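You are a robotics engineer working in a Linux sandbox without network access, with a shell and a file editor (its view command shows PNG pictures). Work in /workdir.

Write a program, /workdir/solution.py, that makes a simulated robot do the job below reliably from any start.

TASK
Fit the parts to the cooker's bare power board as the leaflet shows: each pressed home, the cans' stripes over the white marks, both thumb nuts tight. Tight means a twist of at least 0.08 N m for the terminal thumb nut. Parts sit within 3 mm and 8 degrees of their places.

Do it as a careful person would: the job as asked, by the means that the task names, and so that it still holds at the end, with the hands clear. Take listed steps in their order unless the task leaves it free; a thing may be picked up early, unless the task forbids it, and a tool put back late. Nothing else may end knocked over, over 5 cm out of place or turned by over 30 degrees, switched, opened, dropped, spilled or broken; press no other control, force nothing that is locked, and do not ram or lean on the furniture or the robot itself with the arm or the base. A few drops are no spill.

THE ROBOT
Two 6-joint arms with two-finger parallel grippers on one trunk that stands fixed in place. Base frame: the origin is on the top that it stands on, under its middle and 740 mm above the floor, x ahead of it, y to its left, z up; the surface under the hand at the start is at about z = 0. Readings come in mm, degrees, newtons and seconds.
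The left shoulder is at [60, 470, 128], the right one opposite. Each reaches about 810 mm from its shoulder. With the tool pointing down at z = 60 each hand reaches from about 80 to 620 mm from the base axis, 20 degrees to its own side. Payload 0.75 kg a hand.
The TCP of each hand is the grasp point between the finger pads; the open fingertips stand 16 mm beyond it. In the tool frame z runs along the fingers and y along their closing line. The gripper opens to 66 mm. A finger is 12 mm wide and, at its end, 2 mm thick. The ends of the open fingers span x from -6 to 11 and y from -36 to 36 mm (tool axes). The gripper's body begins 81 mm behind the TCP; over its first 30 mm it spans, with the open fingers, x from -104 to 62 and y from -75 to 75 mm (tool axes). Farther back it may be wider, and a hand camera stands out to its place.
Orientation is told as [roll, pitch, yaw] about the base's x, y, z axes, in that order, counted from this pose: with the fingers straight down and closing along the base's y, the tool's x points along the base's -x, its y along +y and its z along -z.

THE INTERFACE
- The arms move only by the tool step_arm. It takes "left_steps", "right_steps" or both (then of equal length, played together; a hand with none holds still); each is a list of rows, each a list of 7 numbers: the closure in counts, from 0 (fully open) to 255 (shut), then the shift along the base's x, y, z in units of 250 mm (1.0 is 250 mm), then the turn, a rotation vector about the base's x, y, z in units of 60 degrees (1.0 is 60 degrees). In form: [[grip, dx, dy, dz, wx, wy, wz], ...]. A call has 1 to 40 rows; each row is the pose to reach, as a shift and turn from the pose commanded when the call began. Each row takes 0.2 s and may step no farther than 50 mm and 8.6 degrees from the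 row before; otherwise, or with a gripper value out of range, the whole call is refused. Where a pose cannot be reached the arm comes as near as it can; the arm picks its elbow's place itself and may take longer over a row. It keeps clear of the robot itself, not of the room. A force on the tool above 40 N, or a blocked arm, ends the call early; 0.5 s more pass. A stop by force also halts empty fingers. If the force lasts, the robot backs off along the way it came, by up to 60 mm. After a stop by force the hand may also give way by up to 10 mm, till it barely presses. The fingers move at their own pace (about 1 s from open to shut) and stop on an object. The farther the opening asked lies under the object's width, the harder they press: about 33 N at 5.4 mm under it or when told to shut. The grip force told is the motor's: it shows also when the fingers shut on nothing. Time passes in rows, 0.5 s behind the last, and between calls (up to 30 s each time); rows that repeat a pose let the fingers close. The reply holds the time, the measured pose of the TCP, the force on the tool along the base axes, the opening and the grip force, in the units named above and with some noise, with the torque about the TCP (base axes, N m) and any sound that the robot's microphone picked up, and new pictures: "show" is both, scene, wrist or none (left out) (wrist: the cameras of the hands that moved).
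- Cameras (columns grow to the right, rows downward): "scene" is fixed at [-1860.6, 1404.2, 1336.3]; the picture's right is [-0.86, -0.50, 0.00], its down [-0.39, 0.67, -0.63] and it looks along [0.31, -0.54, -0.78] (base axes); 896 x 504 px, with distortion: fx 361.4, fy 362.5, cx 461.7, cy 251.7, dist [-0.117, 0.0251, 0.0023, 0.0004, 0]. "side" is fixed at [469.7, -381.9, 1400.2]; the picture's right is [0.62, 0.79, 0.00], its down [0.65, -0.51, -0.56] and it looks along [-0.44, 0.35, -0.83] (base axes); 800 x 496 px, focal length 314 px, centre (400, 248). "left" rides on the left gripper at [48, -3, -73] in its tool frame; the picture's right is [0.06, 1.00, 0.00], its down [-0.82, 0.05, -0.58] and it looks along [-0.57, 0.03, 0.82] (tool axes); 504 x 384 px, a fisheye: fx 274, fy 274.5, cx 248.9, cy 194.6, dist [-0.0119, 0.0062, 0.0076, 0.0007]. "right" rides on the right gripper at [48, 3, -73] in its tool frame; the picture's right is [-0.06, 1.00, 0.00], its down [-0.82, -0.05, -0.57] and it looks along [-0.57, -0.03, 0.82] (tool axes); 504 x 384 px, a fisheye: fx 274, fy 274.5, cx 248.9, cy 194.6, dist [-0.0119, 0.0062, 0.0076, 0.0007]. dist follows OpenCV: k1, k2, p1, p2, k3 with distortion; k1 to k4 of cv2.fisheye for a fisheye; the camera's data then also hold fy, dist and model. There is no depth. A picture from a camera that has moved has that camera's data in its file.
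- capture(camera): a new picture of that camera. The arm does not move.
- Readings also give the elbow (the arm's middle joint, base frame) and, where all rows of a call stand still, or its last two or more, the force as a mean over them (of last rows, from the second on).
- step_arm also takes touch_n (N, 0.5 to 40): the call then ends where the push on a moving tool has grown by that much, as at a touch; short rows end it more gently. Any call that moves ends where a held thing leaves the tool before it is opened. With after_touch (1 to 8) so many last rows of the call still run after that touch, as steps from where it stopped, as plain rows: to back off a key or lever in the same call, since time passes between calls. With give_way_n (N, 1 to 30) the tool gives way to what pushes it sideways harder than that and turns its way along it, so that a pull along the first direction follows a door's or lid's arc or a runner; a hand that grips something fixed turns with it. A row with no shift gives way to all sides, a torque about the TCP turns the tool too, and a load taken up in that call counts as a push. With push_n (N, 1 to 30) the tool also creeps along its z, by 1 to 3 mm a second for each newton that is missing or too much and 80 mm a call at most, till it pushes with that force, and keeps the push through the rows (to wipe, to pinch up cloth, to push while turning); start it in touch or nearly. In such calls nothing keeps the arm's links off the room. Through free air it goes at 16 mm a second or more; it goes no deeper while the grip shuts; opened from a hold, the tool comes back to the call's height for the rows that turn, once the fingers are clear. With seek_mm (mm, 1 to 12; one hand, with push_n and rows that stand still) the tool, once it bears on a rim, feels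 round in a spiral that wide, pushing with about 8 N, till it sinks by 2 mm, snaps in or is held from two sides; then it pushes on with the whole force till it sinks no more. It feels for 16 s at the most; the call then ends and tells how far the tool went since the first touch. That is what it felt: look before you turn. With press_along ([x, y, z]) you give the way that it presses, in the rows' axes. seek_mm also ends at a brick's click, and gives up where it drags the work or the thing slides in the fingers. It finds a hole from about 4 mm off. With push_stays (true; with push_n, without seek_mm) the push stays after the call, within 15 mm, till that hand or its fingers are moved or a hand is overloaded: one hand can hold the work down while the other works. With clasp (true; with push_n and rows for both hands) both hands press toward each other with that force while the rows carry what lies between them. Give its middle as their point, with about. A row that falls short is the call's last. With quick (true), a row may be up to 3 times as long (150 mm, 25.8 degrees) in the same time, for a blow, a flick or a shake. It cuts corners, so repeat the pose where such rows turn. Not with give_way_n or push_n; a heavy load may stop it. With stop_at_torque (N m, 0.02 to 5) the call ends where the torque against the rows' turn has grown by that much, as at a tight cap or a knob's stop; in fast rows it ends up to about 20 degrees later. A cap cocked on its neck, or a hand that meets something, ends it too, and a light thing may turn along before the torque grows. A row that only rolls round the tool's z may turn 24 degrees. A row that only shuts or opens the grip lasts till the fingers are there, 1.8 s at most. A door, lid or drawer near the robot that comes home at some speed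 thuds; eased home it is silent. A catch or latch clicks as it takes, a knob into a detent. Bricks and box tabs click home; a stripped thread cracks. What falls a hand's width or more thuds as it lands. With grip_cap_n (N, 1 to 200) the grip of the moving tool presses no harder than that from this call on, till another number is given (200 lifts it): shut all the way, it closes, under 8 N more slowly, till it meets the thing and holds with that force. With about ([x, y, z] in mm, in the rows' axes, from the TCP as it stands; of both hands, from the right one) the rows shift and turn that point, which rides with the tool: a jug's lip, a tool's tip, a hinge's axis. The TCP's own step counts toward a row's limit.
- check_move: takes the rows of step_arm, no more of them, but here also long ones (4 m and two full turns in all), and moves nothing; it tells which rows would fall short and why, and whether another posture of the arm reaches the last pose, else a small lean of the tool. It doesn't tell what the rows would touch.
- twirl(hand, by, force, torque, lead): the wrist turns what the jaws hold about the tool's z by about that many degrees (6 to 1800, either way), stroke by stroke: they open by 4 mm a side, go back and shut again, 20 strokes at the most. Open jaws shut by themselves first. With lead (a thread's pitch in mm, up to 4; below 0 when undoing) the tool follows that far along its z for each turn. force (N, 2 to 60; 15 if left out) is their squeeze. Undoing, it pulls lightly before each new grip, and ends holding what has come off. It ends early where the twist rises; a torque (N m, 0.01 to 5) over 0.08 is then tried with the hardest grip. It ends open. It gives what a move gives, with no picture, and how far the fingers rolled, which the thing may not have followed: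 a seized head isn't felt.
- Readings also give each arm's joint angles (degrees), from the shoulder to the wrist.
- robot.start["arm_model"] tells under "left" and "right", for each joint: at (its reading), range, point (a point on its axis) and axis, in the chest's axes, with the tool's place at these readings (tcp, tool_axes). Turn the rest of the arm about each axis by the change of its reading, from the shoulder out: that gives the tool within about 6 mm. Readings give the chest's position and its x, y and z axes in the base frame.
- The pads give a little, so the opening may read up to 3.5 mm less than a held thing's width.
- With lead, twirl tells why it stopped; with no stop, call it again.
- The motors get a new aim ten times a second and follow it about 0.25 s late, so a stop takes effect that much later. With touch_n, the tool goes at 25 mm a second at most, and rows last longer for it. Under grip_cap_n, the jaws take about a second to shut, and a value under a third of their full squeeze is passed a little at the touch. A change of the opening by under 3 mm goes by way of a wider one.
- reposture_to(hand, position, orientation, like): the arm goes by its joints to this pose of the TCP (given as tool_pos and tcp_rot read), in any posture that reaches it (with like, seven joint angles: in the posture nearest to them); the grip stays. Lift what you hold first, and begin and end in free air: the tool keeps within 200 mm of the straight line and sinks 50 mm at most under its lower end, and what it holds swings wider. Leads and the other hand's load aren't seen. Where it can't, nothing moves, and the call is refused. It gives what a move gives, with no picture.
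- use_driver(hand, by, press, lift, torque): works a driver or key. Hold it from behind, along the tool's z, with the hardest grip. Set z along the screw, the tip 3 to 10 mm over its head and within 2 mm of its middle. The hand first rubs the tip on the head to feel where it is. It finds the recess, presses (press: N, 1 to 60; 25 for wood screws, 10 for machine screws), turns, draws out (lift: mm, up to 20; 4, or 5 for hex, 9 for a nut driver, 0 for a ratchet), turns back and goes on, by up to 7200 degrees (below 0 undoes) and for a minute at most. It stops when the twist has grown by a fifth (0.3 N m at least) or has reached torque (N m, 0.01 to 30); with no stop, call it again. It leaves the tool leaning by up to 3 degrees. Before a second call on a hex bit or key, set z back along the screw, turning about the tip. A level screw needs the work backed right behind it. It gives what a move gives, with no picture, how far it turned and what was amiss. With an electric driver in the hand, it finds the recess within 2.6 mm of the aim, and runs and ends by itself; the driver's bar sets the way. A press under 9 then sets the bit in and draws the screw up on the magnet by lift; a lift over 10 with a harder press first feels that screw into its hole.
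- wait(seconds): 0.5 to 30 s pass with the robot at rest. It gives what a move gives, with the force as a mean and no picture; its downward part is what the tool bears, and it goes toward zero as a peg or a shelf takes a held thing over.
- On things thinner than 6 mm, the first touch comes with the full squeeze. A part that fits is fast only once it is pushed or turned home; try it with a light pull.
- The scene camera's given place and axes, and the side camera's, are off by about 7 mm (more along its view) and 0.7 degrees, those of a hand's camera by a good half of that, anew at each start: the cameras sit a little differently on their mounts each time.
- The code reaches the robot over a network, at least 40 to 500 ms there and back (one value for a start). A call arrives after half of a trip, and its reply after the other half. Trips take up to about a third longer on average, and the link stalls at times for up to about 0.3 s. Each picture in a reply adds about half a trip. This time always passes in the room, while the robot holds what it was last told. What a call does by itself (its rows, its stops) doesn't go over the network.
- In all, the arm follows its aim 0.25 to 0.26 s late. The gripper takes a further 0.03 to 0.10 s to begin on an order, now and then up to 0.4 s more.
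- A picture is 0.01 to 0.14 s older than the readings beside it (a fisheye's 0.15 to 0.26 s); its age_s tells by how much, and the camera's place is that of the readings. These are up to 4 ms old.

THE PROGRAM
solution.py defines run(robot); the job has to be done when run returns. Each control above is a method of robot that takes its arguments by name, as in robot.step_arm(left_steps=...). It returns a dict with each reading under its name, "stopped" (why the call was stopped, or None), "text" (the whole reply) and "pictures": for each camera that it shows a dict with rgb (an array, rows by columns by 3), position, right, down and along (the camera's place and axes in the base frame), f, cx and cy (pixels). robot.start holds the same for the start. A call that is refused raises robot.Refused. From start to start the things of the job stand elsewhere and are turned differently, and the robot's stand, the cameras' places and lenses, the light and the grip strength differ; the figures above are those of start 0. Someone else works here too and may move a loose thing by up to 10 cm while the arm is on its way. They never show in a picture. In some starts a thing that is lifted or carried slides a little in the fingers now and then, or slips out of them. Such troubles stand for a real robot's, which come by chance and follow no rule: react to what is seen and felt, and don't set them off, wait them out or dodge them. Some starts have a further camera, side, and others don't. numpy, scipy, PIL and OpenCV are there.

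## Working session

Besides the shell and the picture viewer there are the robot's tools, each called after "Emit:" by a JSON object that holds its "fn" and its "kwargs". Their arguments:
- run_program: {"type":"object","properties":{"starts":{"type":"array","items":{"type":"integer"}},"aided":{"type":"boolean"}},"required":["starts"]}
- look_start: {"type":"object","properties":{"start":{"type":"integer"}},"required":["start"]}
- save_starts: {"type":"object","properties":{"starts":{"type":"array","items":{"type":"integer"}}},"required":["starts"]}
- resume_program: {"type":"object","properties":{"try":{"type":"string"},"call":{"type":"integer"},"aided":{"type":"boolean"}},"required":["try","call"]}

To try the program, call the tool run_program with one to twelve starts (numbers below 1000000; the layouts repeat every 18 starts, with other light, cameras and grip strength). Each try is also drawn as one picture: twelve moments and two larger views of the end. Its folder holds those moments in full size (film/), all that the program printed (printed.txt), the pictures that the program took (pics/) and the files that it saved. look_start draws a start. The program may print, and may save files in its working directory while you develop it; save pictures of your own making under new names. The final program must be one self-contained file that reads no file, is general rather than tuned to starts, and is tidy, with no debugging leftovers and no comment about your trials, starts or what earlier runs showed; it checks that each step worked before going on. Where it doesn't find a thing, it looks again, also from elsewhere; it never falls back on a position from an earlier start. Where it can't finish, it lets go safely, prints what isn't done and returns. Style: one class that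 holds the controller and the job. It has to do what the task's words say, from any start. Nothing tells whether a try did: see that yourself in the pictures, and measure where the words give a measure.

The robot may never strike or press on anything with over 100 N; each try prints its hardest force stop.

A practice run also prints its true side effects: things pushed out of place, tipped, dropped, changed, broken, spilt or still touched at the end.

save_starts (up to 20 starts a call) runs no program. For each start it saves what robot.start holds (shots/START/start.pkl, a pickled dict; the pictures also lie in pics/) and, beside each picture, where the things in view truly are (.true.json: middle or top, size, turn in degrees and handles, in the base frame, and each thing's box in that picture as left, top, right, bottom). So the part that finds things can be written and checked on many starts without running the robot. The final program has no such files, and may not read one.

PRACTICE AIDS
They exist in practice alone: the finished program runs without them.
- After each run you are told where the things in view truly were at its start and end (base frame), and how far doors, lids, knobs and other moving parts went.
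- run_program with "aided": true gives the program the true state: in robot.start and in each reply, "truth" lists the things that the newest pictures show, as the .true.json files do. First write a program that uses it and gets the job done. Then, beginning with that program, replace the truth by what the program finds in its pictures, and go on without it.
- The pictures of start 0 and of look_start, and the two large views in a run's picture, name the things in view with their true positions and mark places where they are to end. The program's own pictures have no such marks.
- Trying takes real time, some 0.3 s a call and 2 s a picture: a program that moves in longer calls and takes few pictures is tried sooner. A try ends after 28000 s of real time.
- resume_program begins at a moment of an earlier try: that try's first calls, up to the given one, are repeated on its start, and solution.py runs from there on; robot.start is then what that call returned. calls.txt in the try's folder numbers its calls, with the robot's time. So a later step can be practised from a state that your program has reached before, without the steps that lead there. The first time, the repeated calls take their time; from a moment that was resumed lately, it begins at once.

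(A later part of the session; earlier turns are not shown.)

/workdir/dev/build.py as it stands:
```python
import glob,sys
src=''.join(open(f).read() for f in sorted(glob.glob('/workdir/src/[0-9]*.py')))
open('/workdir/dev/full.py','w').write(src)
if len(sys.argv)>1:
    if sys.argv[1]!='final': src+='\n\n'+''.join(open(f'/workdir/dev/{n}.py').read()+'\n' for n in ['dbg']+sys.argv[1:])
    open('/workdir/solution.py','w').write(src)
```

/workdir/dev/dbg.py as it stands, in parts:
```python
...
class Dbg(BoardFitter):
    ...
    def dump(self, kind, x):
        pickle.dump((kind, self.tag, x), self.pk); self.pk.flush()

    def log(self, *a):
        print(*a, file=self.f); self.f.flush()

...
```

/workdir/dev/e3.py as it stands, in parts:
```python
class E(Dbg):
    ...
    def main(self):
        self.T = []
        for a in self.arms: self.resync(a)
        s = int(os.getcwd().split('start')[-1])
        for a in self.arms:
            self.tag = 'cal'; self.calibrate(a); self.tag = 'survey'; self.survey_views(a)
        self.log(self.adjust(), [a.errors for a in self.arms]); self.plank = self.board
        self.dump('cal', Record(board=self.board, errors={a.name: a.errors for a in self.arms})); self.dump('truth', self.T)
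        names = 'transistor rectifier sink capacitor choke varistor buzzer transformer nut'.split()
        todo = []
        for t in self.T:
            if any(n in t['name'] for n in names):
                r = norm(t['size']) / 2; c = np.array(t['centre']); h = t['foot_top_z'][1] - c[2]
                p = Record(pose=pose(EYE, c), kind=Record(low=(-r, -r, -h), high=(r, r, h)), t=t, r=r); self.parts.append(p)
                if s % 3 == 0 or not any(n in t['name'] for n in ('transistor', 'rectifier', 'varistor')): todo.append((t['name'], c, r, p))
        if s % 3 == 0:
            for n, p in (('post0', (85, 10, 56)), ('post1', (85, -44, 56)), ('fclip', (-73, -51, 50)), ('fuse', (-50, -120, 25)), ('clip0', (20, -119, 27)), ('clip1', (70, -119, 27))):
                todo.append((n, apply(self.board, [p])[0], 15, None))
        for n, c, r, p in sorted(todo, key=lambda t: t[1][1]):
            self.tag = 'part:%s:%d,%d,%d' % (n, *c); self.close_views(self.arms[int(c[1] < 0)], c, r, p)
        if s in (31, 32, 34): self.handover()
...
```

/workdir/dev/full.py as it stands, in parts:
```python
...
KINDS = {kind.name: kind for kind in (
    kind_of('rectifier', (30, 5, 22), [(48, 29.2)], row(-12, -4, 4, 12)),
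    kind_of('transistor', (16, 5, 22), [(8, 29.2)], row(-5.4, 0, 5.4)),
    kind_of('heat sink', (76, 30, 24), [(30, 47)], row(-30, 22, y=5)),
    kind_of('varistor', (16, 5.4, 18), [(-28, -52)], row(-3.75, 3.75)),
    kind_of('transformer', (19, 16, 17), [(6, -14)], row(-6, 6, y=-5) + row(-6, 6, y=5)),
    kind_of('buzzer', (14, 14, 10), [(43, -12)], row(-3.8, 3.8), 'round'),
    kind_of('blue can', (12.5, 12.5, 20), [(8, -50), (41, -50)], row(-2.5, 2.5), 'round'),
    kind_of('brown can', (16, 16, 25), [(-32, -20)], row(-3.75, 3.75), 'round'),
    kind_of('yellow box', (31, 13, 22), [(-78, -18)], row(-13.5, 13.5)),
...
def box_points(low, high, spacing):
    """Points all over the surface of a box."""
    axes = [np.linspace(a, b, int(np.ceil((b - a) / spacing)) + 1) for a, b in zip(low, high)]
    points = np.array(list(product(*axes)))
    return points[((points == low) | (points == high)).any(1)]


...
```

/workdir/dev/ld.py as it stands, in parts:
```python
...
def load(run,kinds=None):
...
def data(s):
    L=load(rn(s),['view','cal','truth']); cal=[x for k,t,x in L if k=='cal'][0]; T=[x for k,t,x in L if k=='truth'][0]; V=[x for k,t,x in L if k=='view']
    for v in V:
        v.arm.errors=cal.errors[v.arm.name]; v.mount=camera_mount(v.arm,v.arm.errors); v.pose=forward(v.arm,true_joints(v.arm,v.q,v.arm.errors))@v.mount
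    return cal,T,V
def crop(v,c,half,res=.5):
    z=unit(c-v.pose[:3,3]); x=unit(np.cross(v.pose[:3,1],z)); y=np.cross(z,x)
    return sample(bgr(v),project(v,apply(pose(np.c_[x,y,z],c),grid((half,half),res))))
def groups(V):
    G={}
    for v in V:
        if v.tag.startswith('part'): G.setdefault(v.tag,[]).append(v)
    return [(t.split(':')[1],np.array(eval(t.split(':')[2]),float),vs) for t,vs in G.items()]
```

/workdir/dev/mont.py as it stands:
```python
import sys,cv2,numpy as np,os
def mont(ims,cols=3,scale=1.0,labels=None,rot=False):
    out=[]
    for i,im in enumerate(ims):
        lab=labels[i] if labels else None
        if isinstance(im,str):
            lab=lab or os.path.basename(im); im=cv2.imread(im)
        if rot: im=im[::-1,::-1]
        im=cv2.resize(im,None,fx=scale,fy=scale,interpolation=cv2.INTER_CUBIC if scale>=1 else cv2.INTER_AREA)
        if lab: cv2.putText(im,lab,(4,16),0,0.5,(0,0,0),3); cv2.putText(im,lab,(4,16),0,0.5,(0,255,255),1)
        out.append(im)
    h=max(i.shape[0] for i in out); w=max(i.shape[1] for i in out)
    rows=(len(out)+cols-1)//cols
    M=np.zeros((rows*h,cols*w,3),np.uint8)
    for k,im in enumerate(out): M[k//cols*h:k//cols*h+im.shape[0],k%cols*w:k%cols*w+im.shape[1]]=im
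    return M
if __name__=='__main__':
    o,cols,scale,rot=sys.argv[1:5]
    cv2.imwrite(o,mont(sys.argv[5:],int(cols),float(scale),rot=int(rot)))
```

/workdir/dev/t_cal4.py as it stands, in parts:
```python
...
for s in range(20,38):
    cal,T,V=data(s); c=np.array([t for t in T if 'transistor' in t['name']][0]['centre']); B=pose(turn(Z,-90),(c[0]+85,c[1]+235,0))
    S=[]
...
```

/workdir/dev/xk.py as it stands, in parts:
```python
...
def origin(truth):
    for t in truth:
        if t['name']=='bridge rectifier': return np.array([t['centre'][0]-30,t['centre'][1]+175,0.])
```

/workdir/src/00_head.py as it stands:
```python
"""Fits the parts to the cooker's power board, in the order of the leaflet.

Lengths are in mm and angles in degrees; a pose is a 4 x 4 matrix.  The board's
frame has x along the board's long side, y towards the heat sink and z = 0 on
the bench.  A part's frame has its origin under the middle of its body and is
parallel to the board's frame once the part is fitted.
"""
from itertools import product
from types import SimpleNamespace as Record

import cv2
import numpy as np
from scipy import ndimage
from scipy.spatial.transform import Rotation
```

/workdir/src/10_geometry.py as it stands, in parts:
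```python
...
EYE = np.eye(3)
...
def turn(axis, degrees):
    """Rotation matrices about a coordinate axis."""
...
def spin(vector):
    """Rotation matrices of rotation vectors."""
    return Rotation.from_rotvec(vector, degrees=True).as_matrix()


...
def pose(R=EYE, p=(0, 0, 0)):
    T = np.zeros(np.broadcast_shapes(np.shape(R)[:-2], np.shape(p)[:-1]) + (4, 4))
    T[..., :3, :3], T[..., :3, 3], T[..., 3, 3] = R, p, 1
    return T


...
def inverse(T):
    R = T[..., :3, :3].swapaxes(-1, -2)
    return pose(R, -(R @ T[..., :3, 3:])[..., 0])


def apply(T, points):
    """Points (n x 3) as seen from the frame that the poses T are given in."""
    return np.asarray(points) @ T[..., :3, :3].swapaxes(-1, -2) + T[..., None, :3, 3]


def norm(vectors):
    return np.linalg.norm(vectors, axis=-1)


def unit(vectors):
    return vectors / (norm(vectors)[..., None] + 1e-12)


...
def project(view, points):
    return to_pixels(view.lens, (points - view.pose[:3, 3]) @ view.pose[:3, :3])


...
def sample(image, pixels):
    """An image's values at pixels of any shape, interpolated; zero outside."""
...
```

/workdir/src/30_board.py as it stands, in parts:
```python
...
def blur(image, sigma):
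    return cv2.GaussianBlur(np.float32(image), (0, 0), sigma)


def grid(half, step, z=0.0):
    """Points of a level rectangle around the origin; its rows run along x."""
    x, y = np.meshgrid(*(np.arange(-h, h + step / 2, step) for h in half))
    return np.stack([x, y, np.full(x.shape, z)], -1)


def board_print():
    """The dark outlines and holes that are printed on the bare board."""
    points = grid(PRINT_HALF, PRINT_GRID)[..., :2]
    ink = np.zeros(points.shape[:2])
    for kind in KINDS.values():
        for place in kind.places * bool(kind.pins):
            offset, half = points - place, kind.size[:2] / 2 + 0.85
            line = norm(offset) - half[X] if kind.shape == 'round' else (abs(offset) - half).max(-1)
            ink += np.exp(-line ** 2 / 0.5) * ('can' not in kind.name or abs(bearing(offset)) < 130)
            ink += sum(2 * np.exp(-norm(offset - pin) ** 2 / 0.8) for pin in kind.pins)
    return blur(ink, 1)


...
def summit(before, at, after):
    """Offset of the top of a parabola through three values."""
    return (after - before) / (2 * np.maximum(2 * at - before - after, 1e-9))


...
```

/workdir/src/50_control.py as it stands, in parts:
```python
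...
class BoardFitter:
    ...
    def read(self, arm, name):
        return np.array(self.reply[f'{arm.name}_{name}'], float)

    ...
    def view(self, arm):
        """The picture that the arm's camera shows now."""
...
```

View /tmp/b.png

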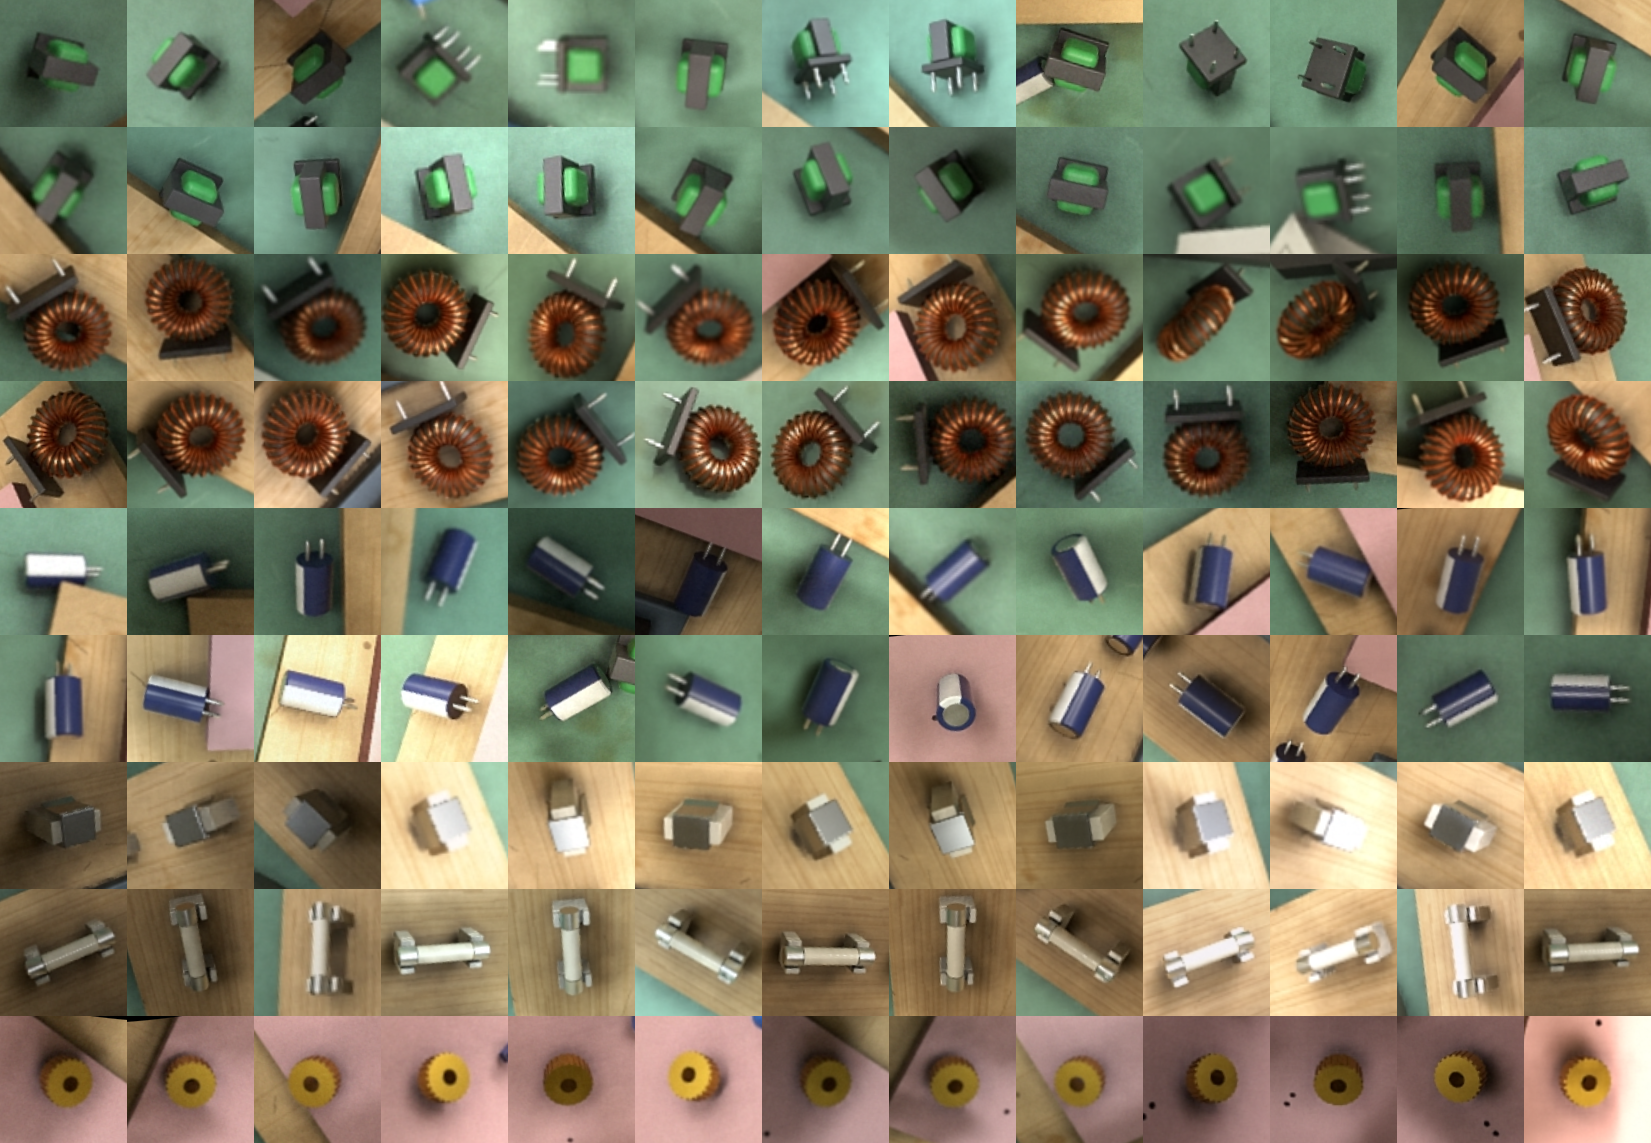

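```bash
cd /workdir/src; cat > 20_kit.py <<'E'
# ------------------------------------------------------------------- the kit

PLANK_Z, FOAM_Z, BOARD_Z = 12.0, 21.0, 42.0
PIN = 7.0
POSTS, POST_Z, STUD_Z = [(85, 10), (85, -44)], 56.0, 64.0
FUSE_CLIPS = [(-86, -51), (-60, -51)]
STANDS = [(20, -119), (70, -119)]

# Each paint's colour in full light, its darkest and brightest shade, and the most white that it mirrors.
PAINTS = {
    'black': ((60, 56, 51), 0.2, 1.4, 170), 'navy': ((58, 62, 118), 0.25, 1.2, 130),
    'blue': ((85, 145, 230), 0.2, 1.1, 170), 'brown': ((125, 72, 48), 0.3, 1.1, 130),
    'yellow': ((232, 190, 36), 0.3, 1.15, 130), 'brass': ((225, 165, 45), 0.2, 1.2, 110),
    'copper': ((150, 70, 28), 0.1, 1.2, 60), 'green': ((85, 170, 88), 0.25, 1.1, 70),
    'white': ((230, 222, 212), 0.35, 1.2, 0), 'metal': ((215, 203, 186), 0.12, 1.5, 60),
    'mat': ((102, 140, 112), 0.2, 1.35, 130), 'wood': ((220, 176, 124), 0.2, 1.25, 110),
    'foam': ((225, 170, 166), 0.25, 1.2, 90), 'board': ((224, 186, 100), 0.3, 1.2, 220),
    'slate': ((78, 86, 94), 0.3, 1.3, 90)}
PAINT = {name: index for index, name in enumerate(PAINTS)}


def box(size, z=0.0, y=0.0):
    return np.array(list(product((-0.5, 0.5), (-0.5, 0.5), (0, 1)))) * size + (0, y, z)


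def drum(profile, axis=Z, z=0.0, angles=np.arange(0, 360, 12)):
    """Corners of a turned shape; its profile lists diameters and their places along the axis."""
    rings = [(turn(Z, angles) @ (diameter / 2, 0, along)) for diameter, along in profile]
    return np.roll(np.vstack(rings), axis - Z, axis=1) + (0, 0, z)


def solid(paint, corners):
    hull = ConvexHull(corners)
    return Record(paint=PAINT[paint], hull=hull, planes=np.unique(hull.equations.round(5), axis=0))


def cast(solids, origins, ways):
    """For each ray: how far it goes to the first solid, and that solid's normal and paint there."""
    reach, normals, paints = np.full(len(origins), np.inf), np.zeros(origins.shape), np.zeros(len(origins), int)
    for s in solids:
        slope = ways @ s.planes[:, :3].T + 1e-9
        t = -(origins @ s.planes[:, :3].T + s.planes[:, 3]) / slope
        entering, leaving = np.where(slope < 0, t, -np.inf), np.where(slope > 0, t, np.inf).min(1)
        hit = (np.maximum(entering.max(1), 0) < leaving) & (entering.max(1) < reach)
        reach[hit], normals[hit], paints[hit] = entering[hit].max(1), s.planes[entering[hit].argmax(1), :3], s.paint
    return reach, normals, paints


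def skin_of(solids, low, high, count):
    """Points all over some solids, with paints and with normals as long as the areas they stand for."""
    cells = np.maximum(np.round((high - low) * count / np.cbrt(np.prod(high - low))), 3).astype(int)
    step, pieces = (high - low) / cells, []
    for axis, sign in product((X, Y, Z), (-1, 1)):
        lines = [low[i] + step[i] * (np.arange(cells[i]) + 0.5) if i != axis else [-99.0 * sign] for i in range(3)]
        origins, way = np.array(list(product(*lines))), EYE[axis] * sign
        reach, normals, paints = cast(solids, origins, way[None])
        hit = np.isfinite(reach)
        areas = abs(normals[hit, axis:axis + 1]) * np.prod(step) / step[axis]
        pieces.append((origins[hit] + reach[hit, None] * way, normals[hit] * areas, paints[hit]))
    points, normals, paints = map(np.concatenate, zip(*pieces))
    return Record(points=np.float32(points), normals=np.float32(normals), paints=paints)


def outline_of(solids, wires, spacing):
    """Short strokes along the edges of some solids and along thin wires."""
    edges = [(a, b, np.zeros((2, 3))) for a, b in np.reshape(wires, (-1, 2, 3))]
    for hull in (s.hull for s in solids):
        for face, corner in product(range(len(hull.simplices)), range(3)):
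            normals = hull.equations[[face, hull.neighbors[face, corner]], :3]
            if face < hull.neighbors[face, corner] and normals[0] @ normals[1] < 0.999:
                edges.append((*hull.points[np.delete(hull.simplices[face], corner)], normals))
    strokes = []
    for a, b, normals in edges:
        count = int(np.ceil(norm(b - a) / (spacing if norm(b - a) > PIN else 1.5)))
        strokes += [(a + (b - a) * (i + 0.5) / count, (b - a) / count, normals) for i in range(count)]
    points, ways, normals = map(np.array, zip(*strokes))
    return Record(points=points, ways=ways, normals=normals, wire=~normals.any((1, 2)),
                  sharp=(normals[:, 0] * normals[:, 1]).sum(1) < 0.6)


def kind_of(name, places, solids, pins=(), across=(X, Y), either_way=True, ribs=(), seat=BOARD_Z):
    """A kind of part.  It is gripped across the given axes, or across any diameter if there are none."""
    solids = [solid(*each) for each in solids]
    corners = np.vstack([s.hull.points for s in solids])
    low, high = corners.min(0), corners.max(0)
    wires = [((x, y, -0.8), (x, y, 0.8 - PIN)) for x, y in pins] + list(ribs)
    return Record(name=name, places=places, seat=seat, solids=solids, pins=list(pins), across=across,
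                  either_way=either_way, size=high - low, middle=(low + high) / 2, radius=norm(high - low) / 2,
                  low=low - (0, 0, PIN * bool(pins)), high=high, outline=outline_of(solids, wires, norm(high - low) / 16),
                  skins=[skin_of(solids, low, high, count) for count in (6, 16)])


def row(*xs, y=0.0):
    return [(x, y) for x in xs]


def can(paint, diameter, height):
    stripe = drum([(diameter + 0.1, 0), (diameter + 0.1, height + 0.05)], angles=np.arange(144, 217, 12))
    return [(paint, drum([(diameter, 0), (diameter, height)])), ('white', stripe),
            ('metal', drum([(0.7 * diameter, height - 2), (0.7 * diameter, height + 0.05)]))]


KINDS = {kind.name: kind for kind in (
    kind_of('rectifier', [(48, 29.2)], [('black', box((30, 5, 22)))], row(-12, -4, 4, 12)),
    kind_of('transistor', [(8, 29.2)], [('black', box((16, 5, 22)))], row(-5.4, 0, 5.4)),
    kind_of('heat sink', [(30, 47)], [('metal', box((76, 3, 24), y=-13.5)), ('metal', box((76, 19, 24), y=5.5)),
                                      ('metal', box((76, 30, 3)))], row(-30, 22, y=5),
            ribs=[((-36, y, 24.1), (36, y, 24.1)) for y in (-3.3, 1.1, 5.5, 9.9)], across=(Y,), either_way=False),
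    kind_of('clip', [(48, 31), (8, 31)], [('metal', box((13, 12, 15)))], across=(X,), seat=52.5),
    kind_of('nut', POSTS, [('brass', drum([(16, 3), (16, 11)])), ('brass', drum([(10, 0), (10, 4)])),
                           ('copper', drum([(5, 4), (5, 11.05)]))], across=(), seat=POST_Z),
    kind_of('varistor', [(-28, -52)], [('blue', drum([(15, -2.7), (16, -1.5), (16, 1.5), (15, 2.7)], Y, 10)),
                                       ('blue', box((10, 4, 4)))], row(-3.75, 3.75)),
    kind_of('fuse', [(-73, -51)], [('white', drum([(5.8, -10), (5.8, 10)], X, 3.2))]
            + [('metal', drum([(6.4, x), (6.4, x + 6)], X, 3.2)) for x in (-16, 10)], across=(Y,), seat=49),
    kind_of('transformer', [(6, -14)], [('black', box((19, 16, 3))), ('black', box((19, 6, 15), 2)),
                                        ('green', box((10, 15, 10), 4))], row(-6, 6, y=-5) + row(-6, 6, y=5)),
    kind_of('buzzer', [(43, -12)], [('black', drum([(14, 0), (14, 10)]))], row(-3.8, 3.8), across=()),
    kind_of('blue can', [(8, -50), (41, -50)], can('navy', 12.5, 20), row(-2.5, 2.5), across=(), either_way=False),
    kind_of('brown can', [(-32, -20)], can('brown', 16, 25), row(-3.75, 3.75), across=(), either_way=False),
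    kind_of('yellow box', [(-78, -18)], [('yellow', box((31, 13, 22)))], row(-13.5, 13.5)),
    kind_of('blue box', [(-45, 14)], [('blue', box((36, 14, 25)))], row(-15, 15)),
    kind_of('black box', [(-45, 50)], [('black', box((36, 17, 27)))], row(-15, 15)),
    kind_of('choke', [(-87, 32)], [('black', box((14, 26, 3))),
                                   ('copper', drum([(20 + 12 * np.cos(a), 6 * np.sin(a)) for a in np.linspace(-1.5, 1.5, 7)],
                                                   X, 18.5, np.arange(0, 360, 15)))], [(0, -9), (0, 9)]),
)}


E
sed -i 's/^from scipy.spatial.transform/from scipy.spatial import ConvexHull\nfrom scipy.spatial.transform/' 00_head.py
python3 - <<'E'
s=open('30_board.py').read()
s=s.replace("offset, half = points - place, kind.size[:2] / 2 + 0.85","offset, half = points - place, np.minimum(kind.size[:2], (99, 30)) / 2 + 0.85")
s=s.replace("line = norm(offset) - half[X] if kind.shape == 'round' else (abs(offset) - half).max(-1)","line = (abs(offset) - half).max(-1) if kind.across else norm(offset) - half[X]")
open('30_board.py','w').write(s)
E
cat > 35_parts.py <<'E'
# --------------------------------------------------------- finding the parts

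MAT_COLOUR = np.array([120, 150, 123])
ANYTHING = tuple(PAINTS)
SHADES = 40
SHADE_OF = np.round((np.sqrt(np.arange(256) + 20) - 20 ** 0.5) / (275 ** 0.5 - 20 ** 0.5) * (SHADES - 1)).astype(int)
ATTITUDES = Rotation.random(700, random_state=0).as_matrix()
QUARTER_TURNS = Rotation.create_group('O').as_matrix()
ROLLS = np.vstack([turn(X, flip) @ turn(Z, np.arange(0, 360, 15)) for flip in (0, 180)])


def palette(gain):
    """For each colour, the log-likelihood of each paint, in a camera with this gain."""
    random, count, tables = np.random.default_rng(0), 30000, []
    for colour, darkest, brightest, gloss in PAINTS.values():
        shade = random.uniform(darkest, brightest, (count, 1))
        tint = np.exp(random.normal(0, 1, (count, 3)) * (0.015 + 0.05 * np.maximum(1 - shade, 0)))
        rgb = np.hypot(colour * shade * tint, gloss * random.random((count, 1)) ** 2.5) * gain
        counts, _ = np.histogramdd(SHADE_OF[np.minimum(rgb, 255).astype(int)], [np.arange(SHADES + 1)] * 3)
        tables.append(np.log(ndimage.gaussian_filter(counts / count, 0.7, mode='nearest') + 3e-6))
    return np.float32(np.stack(tables, -1))


def prop(frame, low, high, *paints):
    """A box of the scenery, and the paints that it may show."""
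    return Record(points=apply(frame, box_points(low, high, 100)), paints=paints)


def on_patch(patch, points):
    seen = points @ patch.matrix[:, :3].T + patch.matrix[:, 3]
    return seen[..., :2] / seen[..., 2:]


def draw_hull(canvas, patch, points, value):
    pixels = on_patch(patch, points[(points - patch.eye) @ patch.axes[:, Z] > 15])
    if len(pixels) > 2:
        cv2.fillConvexPoly(canvas, cv2.convexHull(np.int32(pixels.round())), value)


def patch_of(view, centre, reach, scenery, coarseness=1.0):
    """A flat picture of the surroundings of a point, and how much each paint stands out from the scenery in it."""
    eye = view.pose[:3, 3]
    along = unit(centre - eye)
    right = unit(np.cross(view.pose[:3, Y], along))
    patch = Record(eye=eye, axes=np.c_[right, np.cross(along, right), along], distance=norm(centre - eye))
    focal = view.lens.focal[0] / coarseness
    patch.step = patch.distance / focal
    half = int(reach / patch.step)
    patch.matrix = np.array([[focal, 0, half], [0, focal, half], [0, 0, 1]]) @ inverse(pose(patch.axes, eye))[:3]
    pixels = project(view, apply(pose(patch.axes, centre), grid((half, half), 1) * patch.step))
    shades, patch.free = SHADE_OF[sample(view.rgb, pixels)], sample(view.free, pixels)
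    patch.free[[0, -1]] = patch.free[:, [0, -1]] = 0
    patch.image = blur(shades, 0.6)
    expected = np.full(patch.free.shape, -1, np.int32)
    for thing in scenery:
        draw_hull(expected, patch, thing.points, sum(1 << PAINT[name] for name in thing.paints))
    patch.free &= cv2.erode(np.uint8(expected != 0), np.ones((5, 5)))
    likely = view.palette[shades[..., 0], shades[..., 1], shades[..., 2]].transpose(2, 0, 1)
    slack = np.ones((2 * int(1.5 / patch.step + 1) + 1,) * 2)
    possible = np.array([cv2.dilate(np.uint8(expected >> paint & 1), slack) for paint in PAINT.values()])
    evidence = np.clip((likely - np.where(possible, likely, -99).max(0) - 0.15) / 3, -1, 1)
    evidence[PAINT['metal']] = np.maximum(evidence[PAINT['metal']], -0.3)
    patch.evidence = evidence * patch.free
    return patch


def cover(patches, skin, poses):
    """For each pose, the area (mm2) in which a part so posed explains the colours better than the scenery does."""
    total = 0
    for patch in patches:
        M, eyes = np.float32(patch.matrix @ poses), np.float32(apply(inverse(poses), [patch.eye])[:, 0])
        u, v, depth = (M[..., :3] @ skin.points.T + M[..., 3:]).swapaxes(0, 1)
        u, v = (np.clip(w / depth + 0.5, 0, len(patch.free) - 1).astype(np.int32) for w in (u, v))
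        facing = np.maximum(eyes @ skin.normals.T - (skin.points * skin.normals).sum(1), 0)
        total += (facing / (depth * depth * depth) * patch.evidence[skin.paints, v, u]).sum(1) * patch.distance ** 2
    return total / len(patches)


def centred(kind, R, middle):
    return pose(R, middle - R @ kind.middle)


def middle_of(kind, T):
    return apply(T, [kind.middle])[..., 0, :]


def rough_poses(patches, kind, middle, count):
    """Unlike poses near a point that explain the colours well, the best first, and their scores."""
    random = np.random.default_rng(0)

    def improve(poses, strides):
        for stride in strides:
            noise = random.normal(0, stride, (len(poses), 14, 6)) * (np.arange(14) > 0)[:, None]
            R = spin(noise[..., 3:].reshape(-1, 3) * 70 / kind.radius).reshape(-1, 14, 3, 3) @ poses[:, None, :3, :3]
            trials = centred(kind, R, middle_of(kind, poses)[:, None] + noise[..., :3])
            scores = cover(patches, kind.skins[0], trials.reshape(-1, 4, 4)).reshape(-1, 14)
            poses = trials[range(len(poses)), scores.argmax(1)]
        order = np.argsort(-scores.max(1))
        return poses[order], scores.max(1)[order]

    for wanted, strides in ((4, (4, 4, 3, 2, 1.5)), (count, (2, 2, 1.5, 1.2, 1, 0.7, 0.5))):
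        poses, chosen = centred(kind, ATTITUDES[:60 * wanted], middle), []
        scores = cover(patches, kind.skins[0], poses)
        for _ in range(wanted):
            chosen.append(poses[scores.argmax()])
            scores[(poses[:, :3, :3] * chosen[-1][:3, :3]).sum((1, 2)) > 2.6] = -np.inf
        poses, scores = improve(np.array(chosen), strides)
        middle = middle_of(kind, poses[0])
    return poses, scores


def strokes_seen(patch, kind, T):
    """Which strokes of a part's outline show in a patch."""
    outline = kind.outline
    sight = unit(apply(inverse(T), [patch.eye]) - outline.points)
    a, b = (outline.normals * sight[:, None]).sum(2).T
    seen = (a * b < 0) | outline.sharp & (np.maximum(a, b) >= 0)
    origins = outline.points + 0.15 * unit(outline.normals.sum(1))
    seen[seen] = np.isinf(cast(kind.solids, origins[seen], sight[seen])[0])
    return np.flatnonzero(seen)


def trace(patch, kind, T, seen, reach):
    """Looks within reach (mm) to both sides of each stroke for its edge or wire."""
    points, wire = apply(T, kind.outline.points[seen]), kind.outline.wire[seen]
    pixels = on_patch(patch, points)
    ways = on_patch(patch, points + kind.outline.ways[seen] @ T[:3, :3].T) - pixels
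    across = unit(ways)[:, ::-1] * (1, -1)
    steps = np.arange(-int(3 * reach / patch.step) - 6, int(3 * reach / patch.step) + 7) / 2
    profile = sample(patch.image, pixels[:, None] + across[:, None] * steps[:, None])
    before, after = profile[:, 5:-5] - profile[:, :-10], profile[:, 5:-5] - profile[:, 10:]
    strength = np.where(wire[:, None], np.maximum(norm(before + after) - norm(before - after), 0) / 2,
                        norm(profile[:, 7:-3] - profile[:, 3:-7]))
    offsets = steps[6:-6] * patch.step
    peak = (strength[:, 1:-1] >= strength[:, :-2]) & (strength[:, 1:-1] >= strength[:, 2:])
    merit = peak * (1 - 1 / (1 + (strength[:, 1:-1] / 3) ** 2)) * np.exp(-(offsets / reach) ** 2)
    index, best = np.arange(len(seen)), merit.argmax(1)
    nudge = np.clip(summit(*(strength[index, best + i] for i in range(3))), -0.5, 0.5)
    return Record(points=points, offsets=offsets[best] + nudge * patch.step / 2, merit=merit[index, best],
                  across=across @ patch.axes[:, :2].T, pin=wire & (kind.outline.points[seen, Z] < 0),
                  lengths=norm(ways) * patch.step * sample(patch.free, pixels))


def refine(patches, kind, T, reaches=(2.5, 2.5, 1.5, 1.5, 0.8, 0.8), spread=(30,) * 3 + (90,) * 3, axes=EYE):
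    """Moves a pose until the outline lies on the edges; spread tells how far it may be off, along and about axes."""
    moved = np.zeros(6)
    prior = np.kron(np.eye(2), axes) / np.square(spread) @ np.kron(np.eye(2), axes.T)
    for index, reach in enumerate(reaches):
        if index % 2 == 0:
            seen = [strokes_seen(patch, kind, T) for patch in patches]
        middle, A, b = middle_of(kind, T), prior + np.diag([1, 1, 1, 0.02, 0.02, 0.02]), -prior @ moved
        for patch, strokes in zip(patches, seen):
            found = trace(patch, kind, T, strokes, reach)
            J = np.c_[found.across, np.radians(np.cross(found.points - middle, found.across))]
            weighted = J.T * found.lengths * found.merit
            A, b = A + weighted @ J, b + weighted @ found.offsets
        step = np.linalg.solve(A, b)
        T, moved = centred(kind, spin(step[3:]) @ T[:3, :3], middle + step[:3]), moved + step
    return T


def likeness(patches, kind, T):
    """How well a pose explains the colours, the edges and the pins: each as a length (mm) that speaks for it."""
    found = [trace(patch, kind, T, strokes_seen(patch, kind, T), 0.8) for patch in patches]
    lengths, merit, pin = (np.concatenate([getattr(f, name) for f in found]) for name in ('lengths', 'merit', 'pin'))
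    return np.array([cover(patches, kind.skins[1], T[None])[0] / 2, lengths * ~pin @ (merit - 0.3) / len(patches),
                     3 * lengths * pin @ (merit - 0.15) / len(patches)])


def best_pose(patches, kind, starts):
    """The pose that fits best, sought from some starts and from their turned twins, and its score."""
    def ranked(poses):
        return sorted(((T, likeness(patches, kind, T).sum()) for T in poses), key=lambda fit: -fit[1])

    fits = ranked(refine(patches, kind, T) for T in starts)
    for _ in range(2):
        T, score = fits[0]
        twins = centred(kind, T[:3, :3] @ (QUARTER_TURNS if kind.across else ROLLS), middle_of(kind, T))
        if kind.across:
            twins = twins[np.argsort(-cover(patches, kind.skins[1], twins))[:8]]
        else:
            twins = [twin for twin, _ in ranked(twins)[:4]]
        fits = sorted(fits + ranked(refine(patches, kind, twin) for twin in twins), key=lambda fit: -fit[1])
        if fits[0][1] < score + 3:
            break
    return fits[0]


E
cat > /workdir/dev/pv.py <<'E'
from ld import *
NAME={'finned heat sink':'heat sink','small transformer':'transformer','round buzzer':'buzzer','ring choke':'choke','terminal thumb nut':'nut','power transistor':'transistor','bridge rectifier':'rectifier','disc varistor':'varistor','clip0':'clip','clip1':'clip','spring clip':'clip','ceramic fuse':'fuse'}
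def kn(n): return NAME.get(n,n.replace(' capacitor',''))
def setup(s):
    cal,T,V=data(s); B=cal.board
    P=np.vstack([grid((20,100),10,0).reshape(-1,3)+(x,0,0) for x in(-330,330)]+[grid((280,8),8,0).reshape(-1,3)+(0,y,0) for y in(-165,160)])
    for h in('left','right'):
        pal=palette(np.median(np.vstack([sample(v.rgb,project(v,apply(B,P)))[sample(v.free,project(v,apply(B,P)))>0] for v in V if v.arm.name==h and v.tag=='survey']),0)/MAT_COLOUR)
        for v in V:
            if v.arm.name==h: v.palette=pal
    c0=np.array([t for t in T if 'transistor' in t['name']][0]['centre']); M=B@inverse(pose(turn(Z,-90),(c0[0]+85,c0[1]+235,0)))
    return B,M,T,V
def scen(B):
    I=np.eye(4); S=[prop(I,(-100,-600,0),(600,600,0),'mat'),prop(B,(-300,190,0),(300,300,150),*ANYTHING),prop(B,(-300,-145,0),(300,135,12),'wood','brown','black'),prop(B,(-300,-145,12),(300,135,12),'wood')]
    for x in(-207.5,207.5): S+=[prop(B,(x-61,-110,12),(x+61,110,21),'foam','brown','black'),prop(B,(x-61,-110,21),(x+61,110,21),'foam')]
    return S+[prop(B,(-118,-83,12),(118,83,18),'slate','black'),prop(B,(-111,-70,18),(111,70,42),*ANYTHING)]
def draw(v,p,kind,T,size=150,half=None):
    c=middle_of(kind,T); half=half or kind.radius+8; res=2*half/size
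    z=unit(c-v.pose[:3,3]); x=unit(np.cross(v.pose[:3,1],z)); A=np.c_[x,np.cross(z,x),z]; im=crop(v,c,half,res).copy()
    P=(apply(T,kind.outline.points[strokes_seen(p,kind,T)])-v.pose[:3,3])@A; uv=P[:,:2]/P[:,2:]*norm(c-v.pose[:3,3])/res+size/2
    for u in uv.round().astype(int):
        if 0<=u.min() and u.max()<size: im[u[1],u[0]]=(0,0,255) if kind.name not in('choke','brown can') else (255,255,0)
    return im
E
cat > /workdir/dev/t_fit.py <<'E'
from pv import *
out=[]
for s in eval(sys.argv[1]):
    B,M,T,V=setup(s); S=scen(B)
    for n,c,vs in groups(V):
        k=KINDS.get(kn(n))
        if k is None or (len(sys.argv)>3 and k.name not in sys.argv[3].split(',')): continue
        tr=[t for t in T if t['name']==n and norm(t['centre']-c)<3]
        if tr: c=apply(M,[c])[0]
        t0=time.time(); P=[patch_of(v,c,k.radius+22,S) for v in vs]; t1=time.time()
        R,sc=rough_poses(P,k,c+(2,-2,1),12); t2=time.time()
        F,score=best_pose(P,k,R[:6]); t3=time.time()
        e=apply(F,[(k.low+k.high)/2])[0]-c; tilt=np.degrees(np.arccos(F[2,2]))
        out.append(Record(s=s,name=k.name,F=F,e=e,dt=tilt-(tr[0]['tilt'] if tr else 0),tilt=tilt,L=likeness(P,k,F),tag=vs[0].tag,ims=[draw(v,p,k,F) for v,p in zip(vs,P)],t=np.diff([t0,t1,t2,t3])))
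pickle.dump(out,open(sys.argv[2],'wb'))
E
cat > /workdir/dev/r_fit.py <<'E'
from pv import *
O=sum([pickle.load(open(f'/tmp/f{i}.pkl','rb')) for i in(0,1)],[]); bad=[]
for n in KINDS:
    o=[x for x in O if x.name==n]
    if not o: continue
    b=[x for x in o if norm(x.e)>3 or abs(x.dt)>5]; g=[x for x in o if not any(x is y for y in b)] or o
    print('%-12s'%n,len(o),'bad',[x.s for x in b],'e',np.mean([x.e for x in g],0),np.std([x.e for x in g],0),'dt %.1f'%np.std([x.dt for x in g]),'L',np.median([x.L for x in g],0).round(),'t',np.mean([x.t for x in o],0))
    if n not in('clip','fuse'): bad+=b
bad=bad[:24]
if bad: cv2.imwrite('/tmp/b.png',mont(sum([(x.ims+x.ims*2)[:3] for x in bad],[]),12,1,sum([[str(x.s),'e%.0f dt%.0f'%(norm(x.e),x.dt),''] for x in bad],[])))
E
cd ../dev; python3 build.py; time python3 -c "import full"; (python3 t_fit.py "range(20,29)" /tmp/f0.pkl & python3 t_fit.py "range(29,38)" /tmp/f1.pkl; wait); python3 r_fit.py
```

```text
rectifier    6 bad [21, 24, 33, 36] e [-0.23 -0.16 -1.15] [0.28 0.25 0.23] dt 0.3 L [ 3. 52. -0.] t [0.02 0.06 0.18]
transistor   6 bad [] e [-0.02 -0.14  0.04] [0.92 0.33 0.82] dt 0.6 L [-13.  35.  -0.] t [0.01 0.04 0.17]
heat sink    18 bad [20, 21, 22, 23, 26, 27, 28, 29, 30, 31, 32, 33, 34, 35, 36, 37] e [ 0.67  0.14 -2.23] [0.09 1.17 0.04] dt 0.2 L [920. 200.  13.] t [0.03 0.04 0.37]
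clip         12 bad [21, 21, 24, 24, 27, 27, 30, 30, 33, 33, 36, 36] e [0.5  0.88 1.73] [0.79 1.11 2.44] dt 63.7 L [51. 16.  0.] t [0.02 0.04 0.24]
nut          35 bad [20, 20, 21, 21, 22, 22, 23, 23, 24, 24, 25, 25, 26, 26, 27, 27, 28, 28, 29, 30, 30, 31, 31, 32, 32, 33, 33, 34, 34, 35, 35, 36, 36, 37, 37] e [0.31 0.04 2.86] [0.96 0.56 0.83] dt 15.4 L [114.  23.   0.] t [0.02 0.03 0.34]
varistor     6 bad [21] e [-0.12  0.27 -1.23] [1.2  0.36 0.55] dt 1.2 L [50. 31. -0.] t [0.01 0.03 0.2 ]
fuse         6 bad [21, 24, 27, 30, 33, 36] e [ 1.14  1.07 -1.19] [0.93 4.39 3.65] dt 29.0 L [ 4. 37.  0.] t [0.02 0.05 0.35]
transformer  18 bad [] e [0.28 0.28 0.15] [1.21 0.87 0.95] dt 1.1 L [76. 47.  0.] t [0.01 0.03 0.23]
buzzer       18 bad [23, 25, 27, 28, 30, 31, 33] e [-0.13  0.13  0.09] [1.21 0.93 0.87] dt 1.1 L [44. 24. 16.] t [0.01 0.03 0.22]
blue can     36 bad [28] e [ 0.23 -0.15  0.59] [0.93 0.75 0.81] dt 1.0 L [84. 55. 13.] t [0.02 0.03 0.31]
brown can    18 bad [36, 37] e [ 0.1   0.14 -0.04] [1.19 0.93 1.03] dt 1.7 L [180.  55.  15.] t [0.02 0.03 0.42]
yellow box   18 bad [26, 28, 30, 33] e [ 0.14 -0.18 -0.03] [0.63 0.65 0.86] dt 1.4 L [377.  64.  14.] t [0.02 0.03 0.16]
blue box     18 bad [] e [0.1  0.18 0.44] [1.   0.92 0.96] dt 1.1 L [466.  66.  13.] t [0.02 0.03 0.14]
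black box    18 bad [24, 25, 28, 30] e [ 0.18 -0.14 -0.39] [0.81 1.02 0.66] dt 0.9 L [324.  56.  14.] t [0.02 0.04 0.18]
choke        18 bad [20, 23, 28, 31, 32, 37] e [ 0.33 -0.36 -0.61] [1.03 0.56 1.15] dt 1.2 L [247.  45.  14.] t [0.02 0.03 0.3 ]
real	0m1.095s
user	0m1.053s
sys	0m0.119s
```

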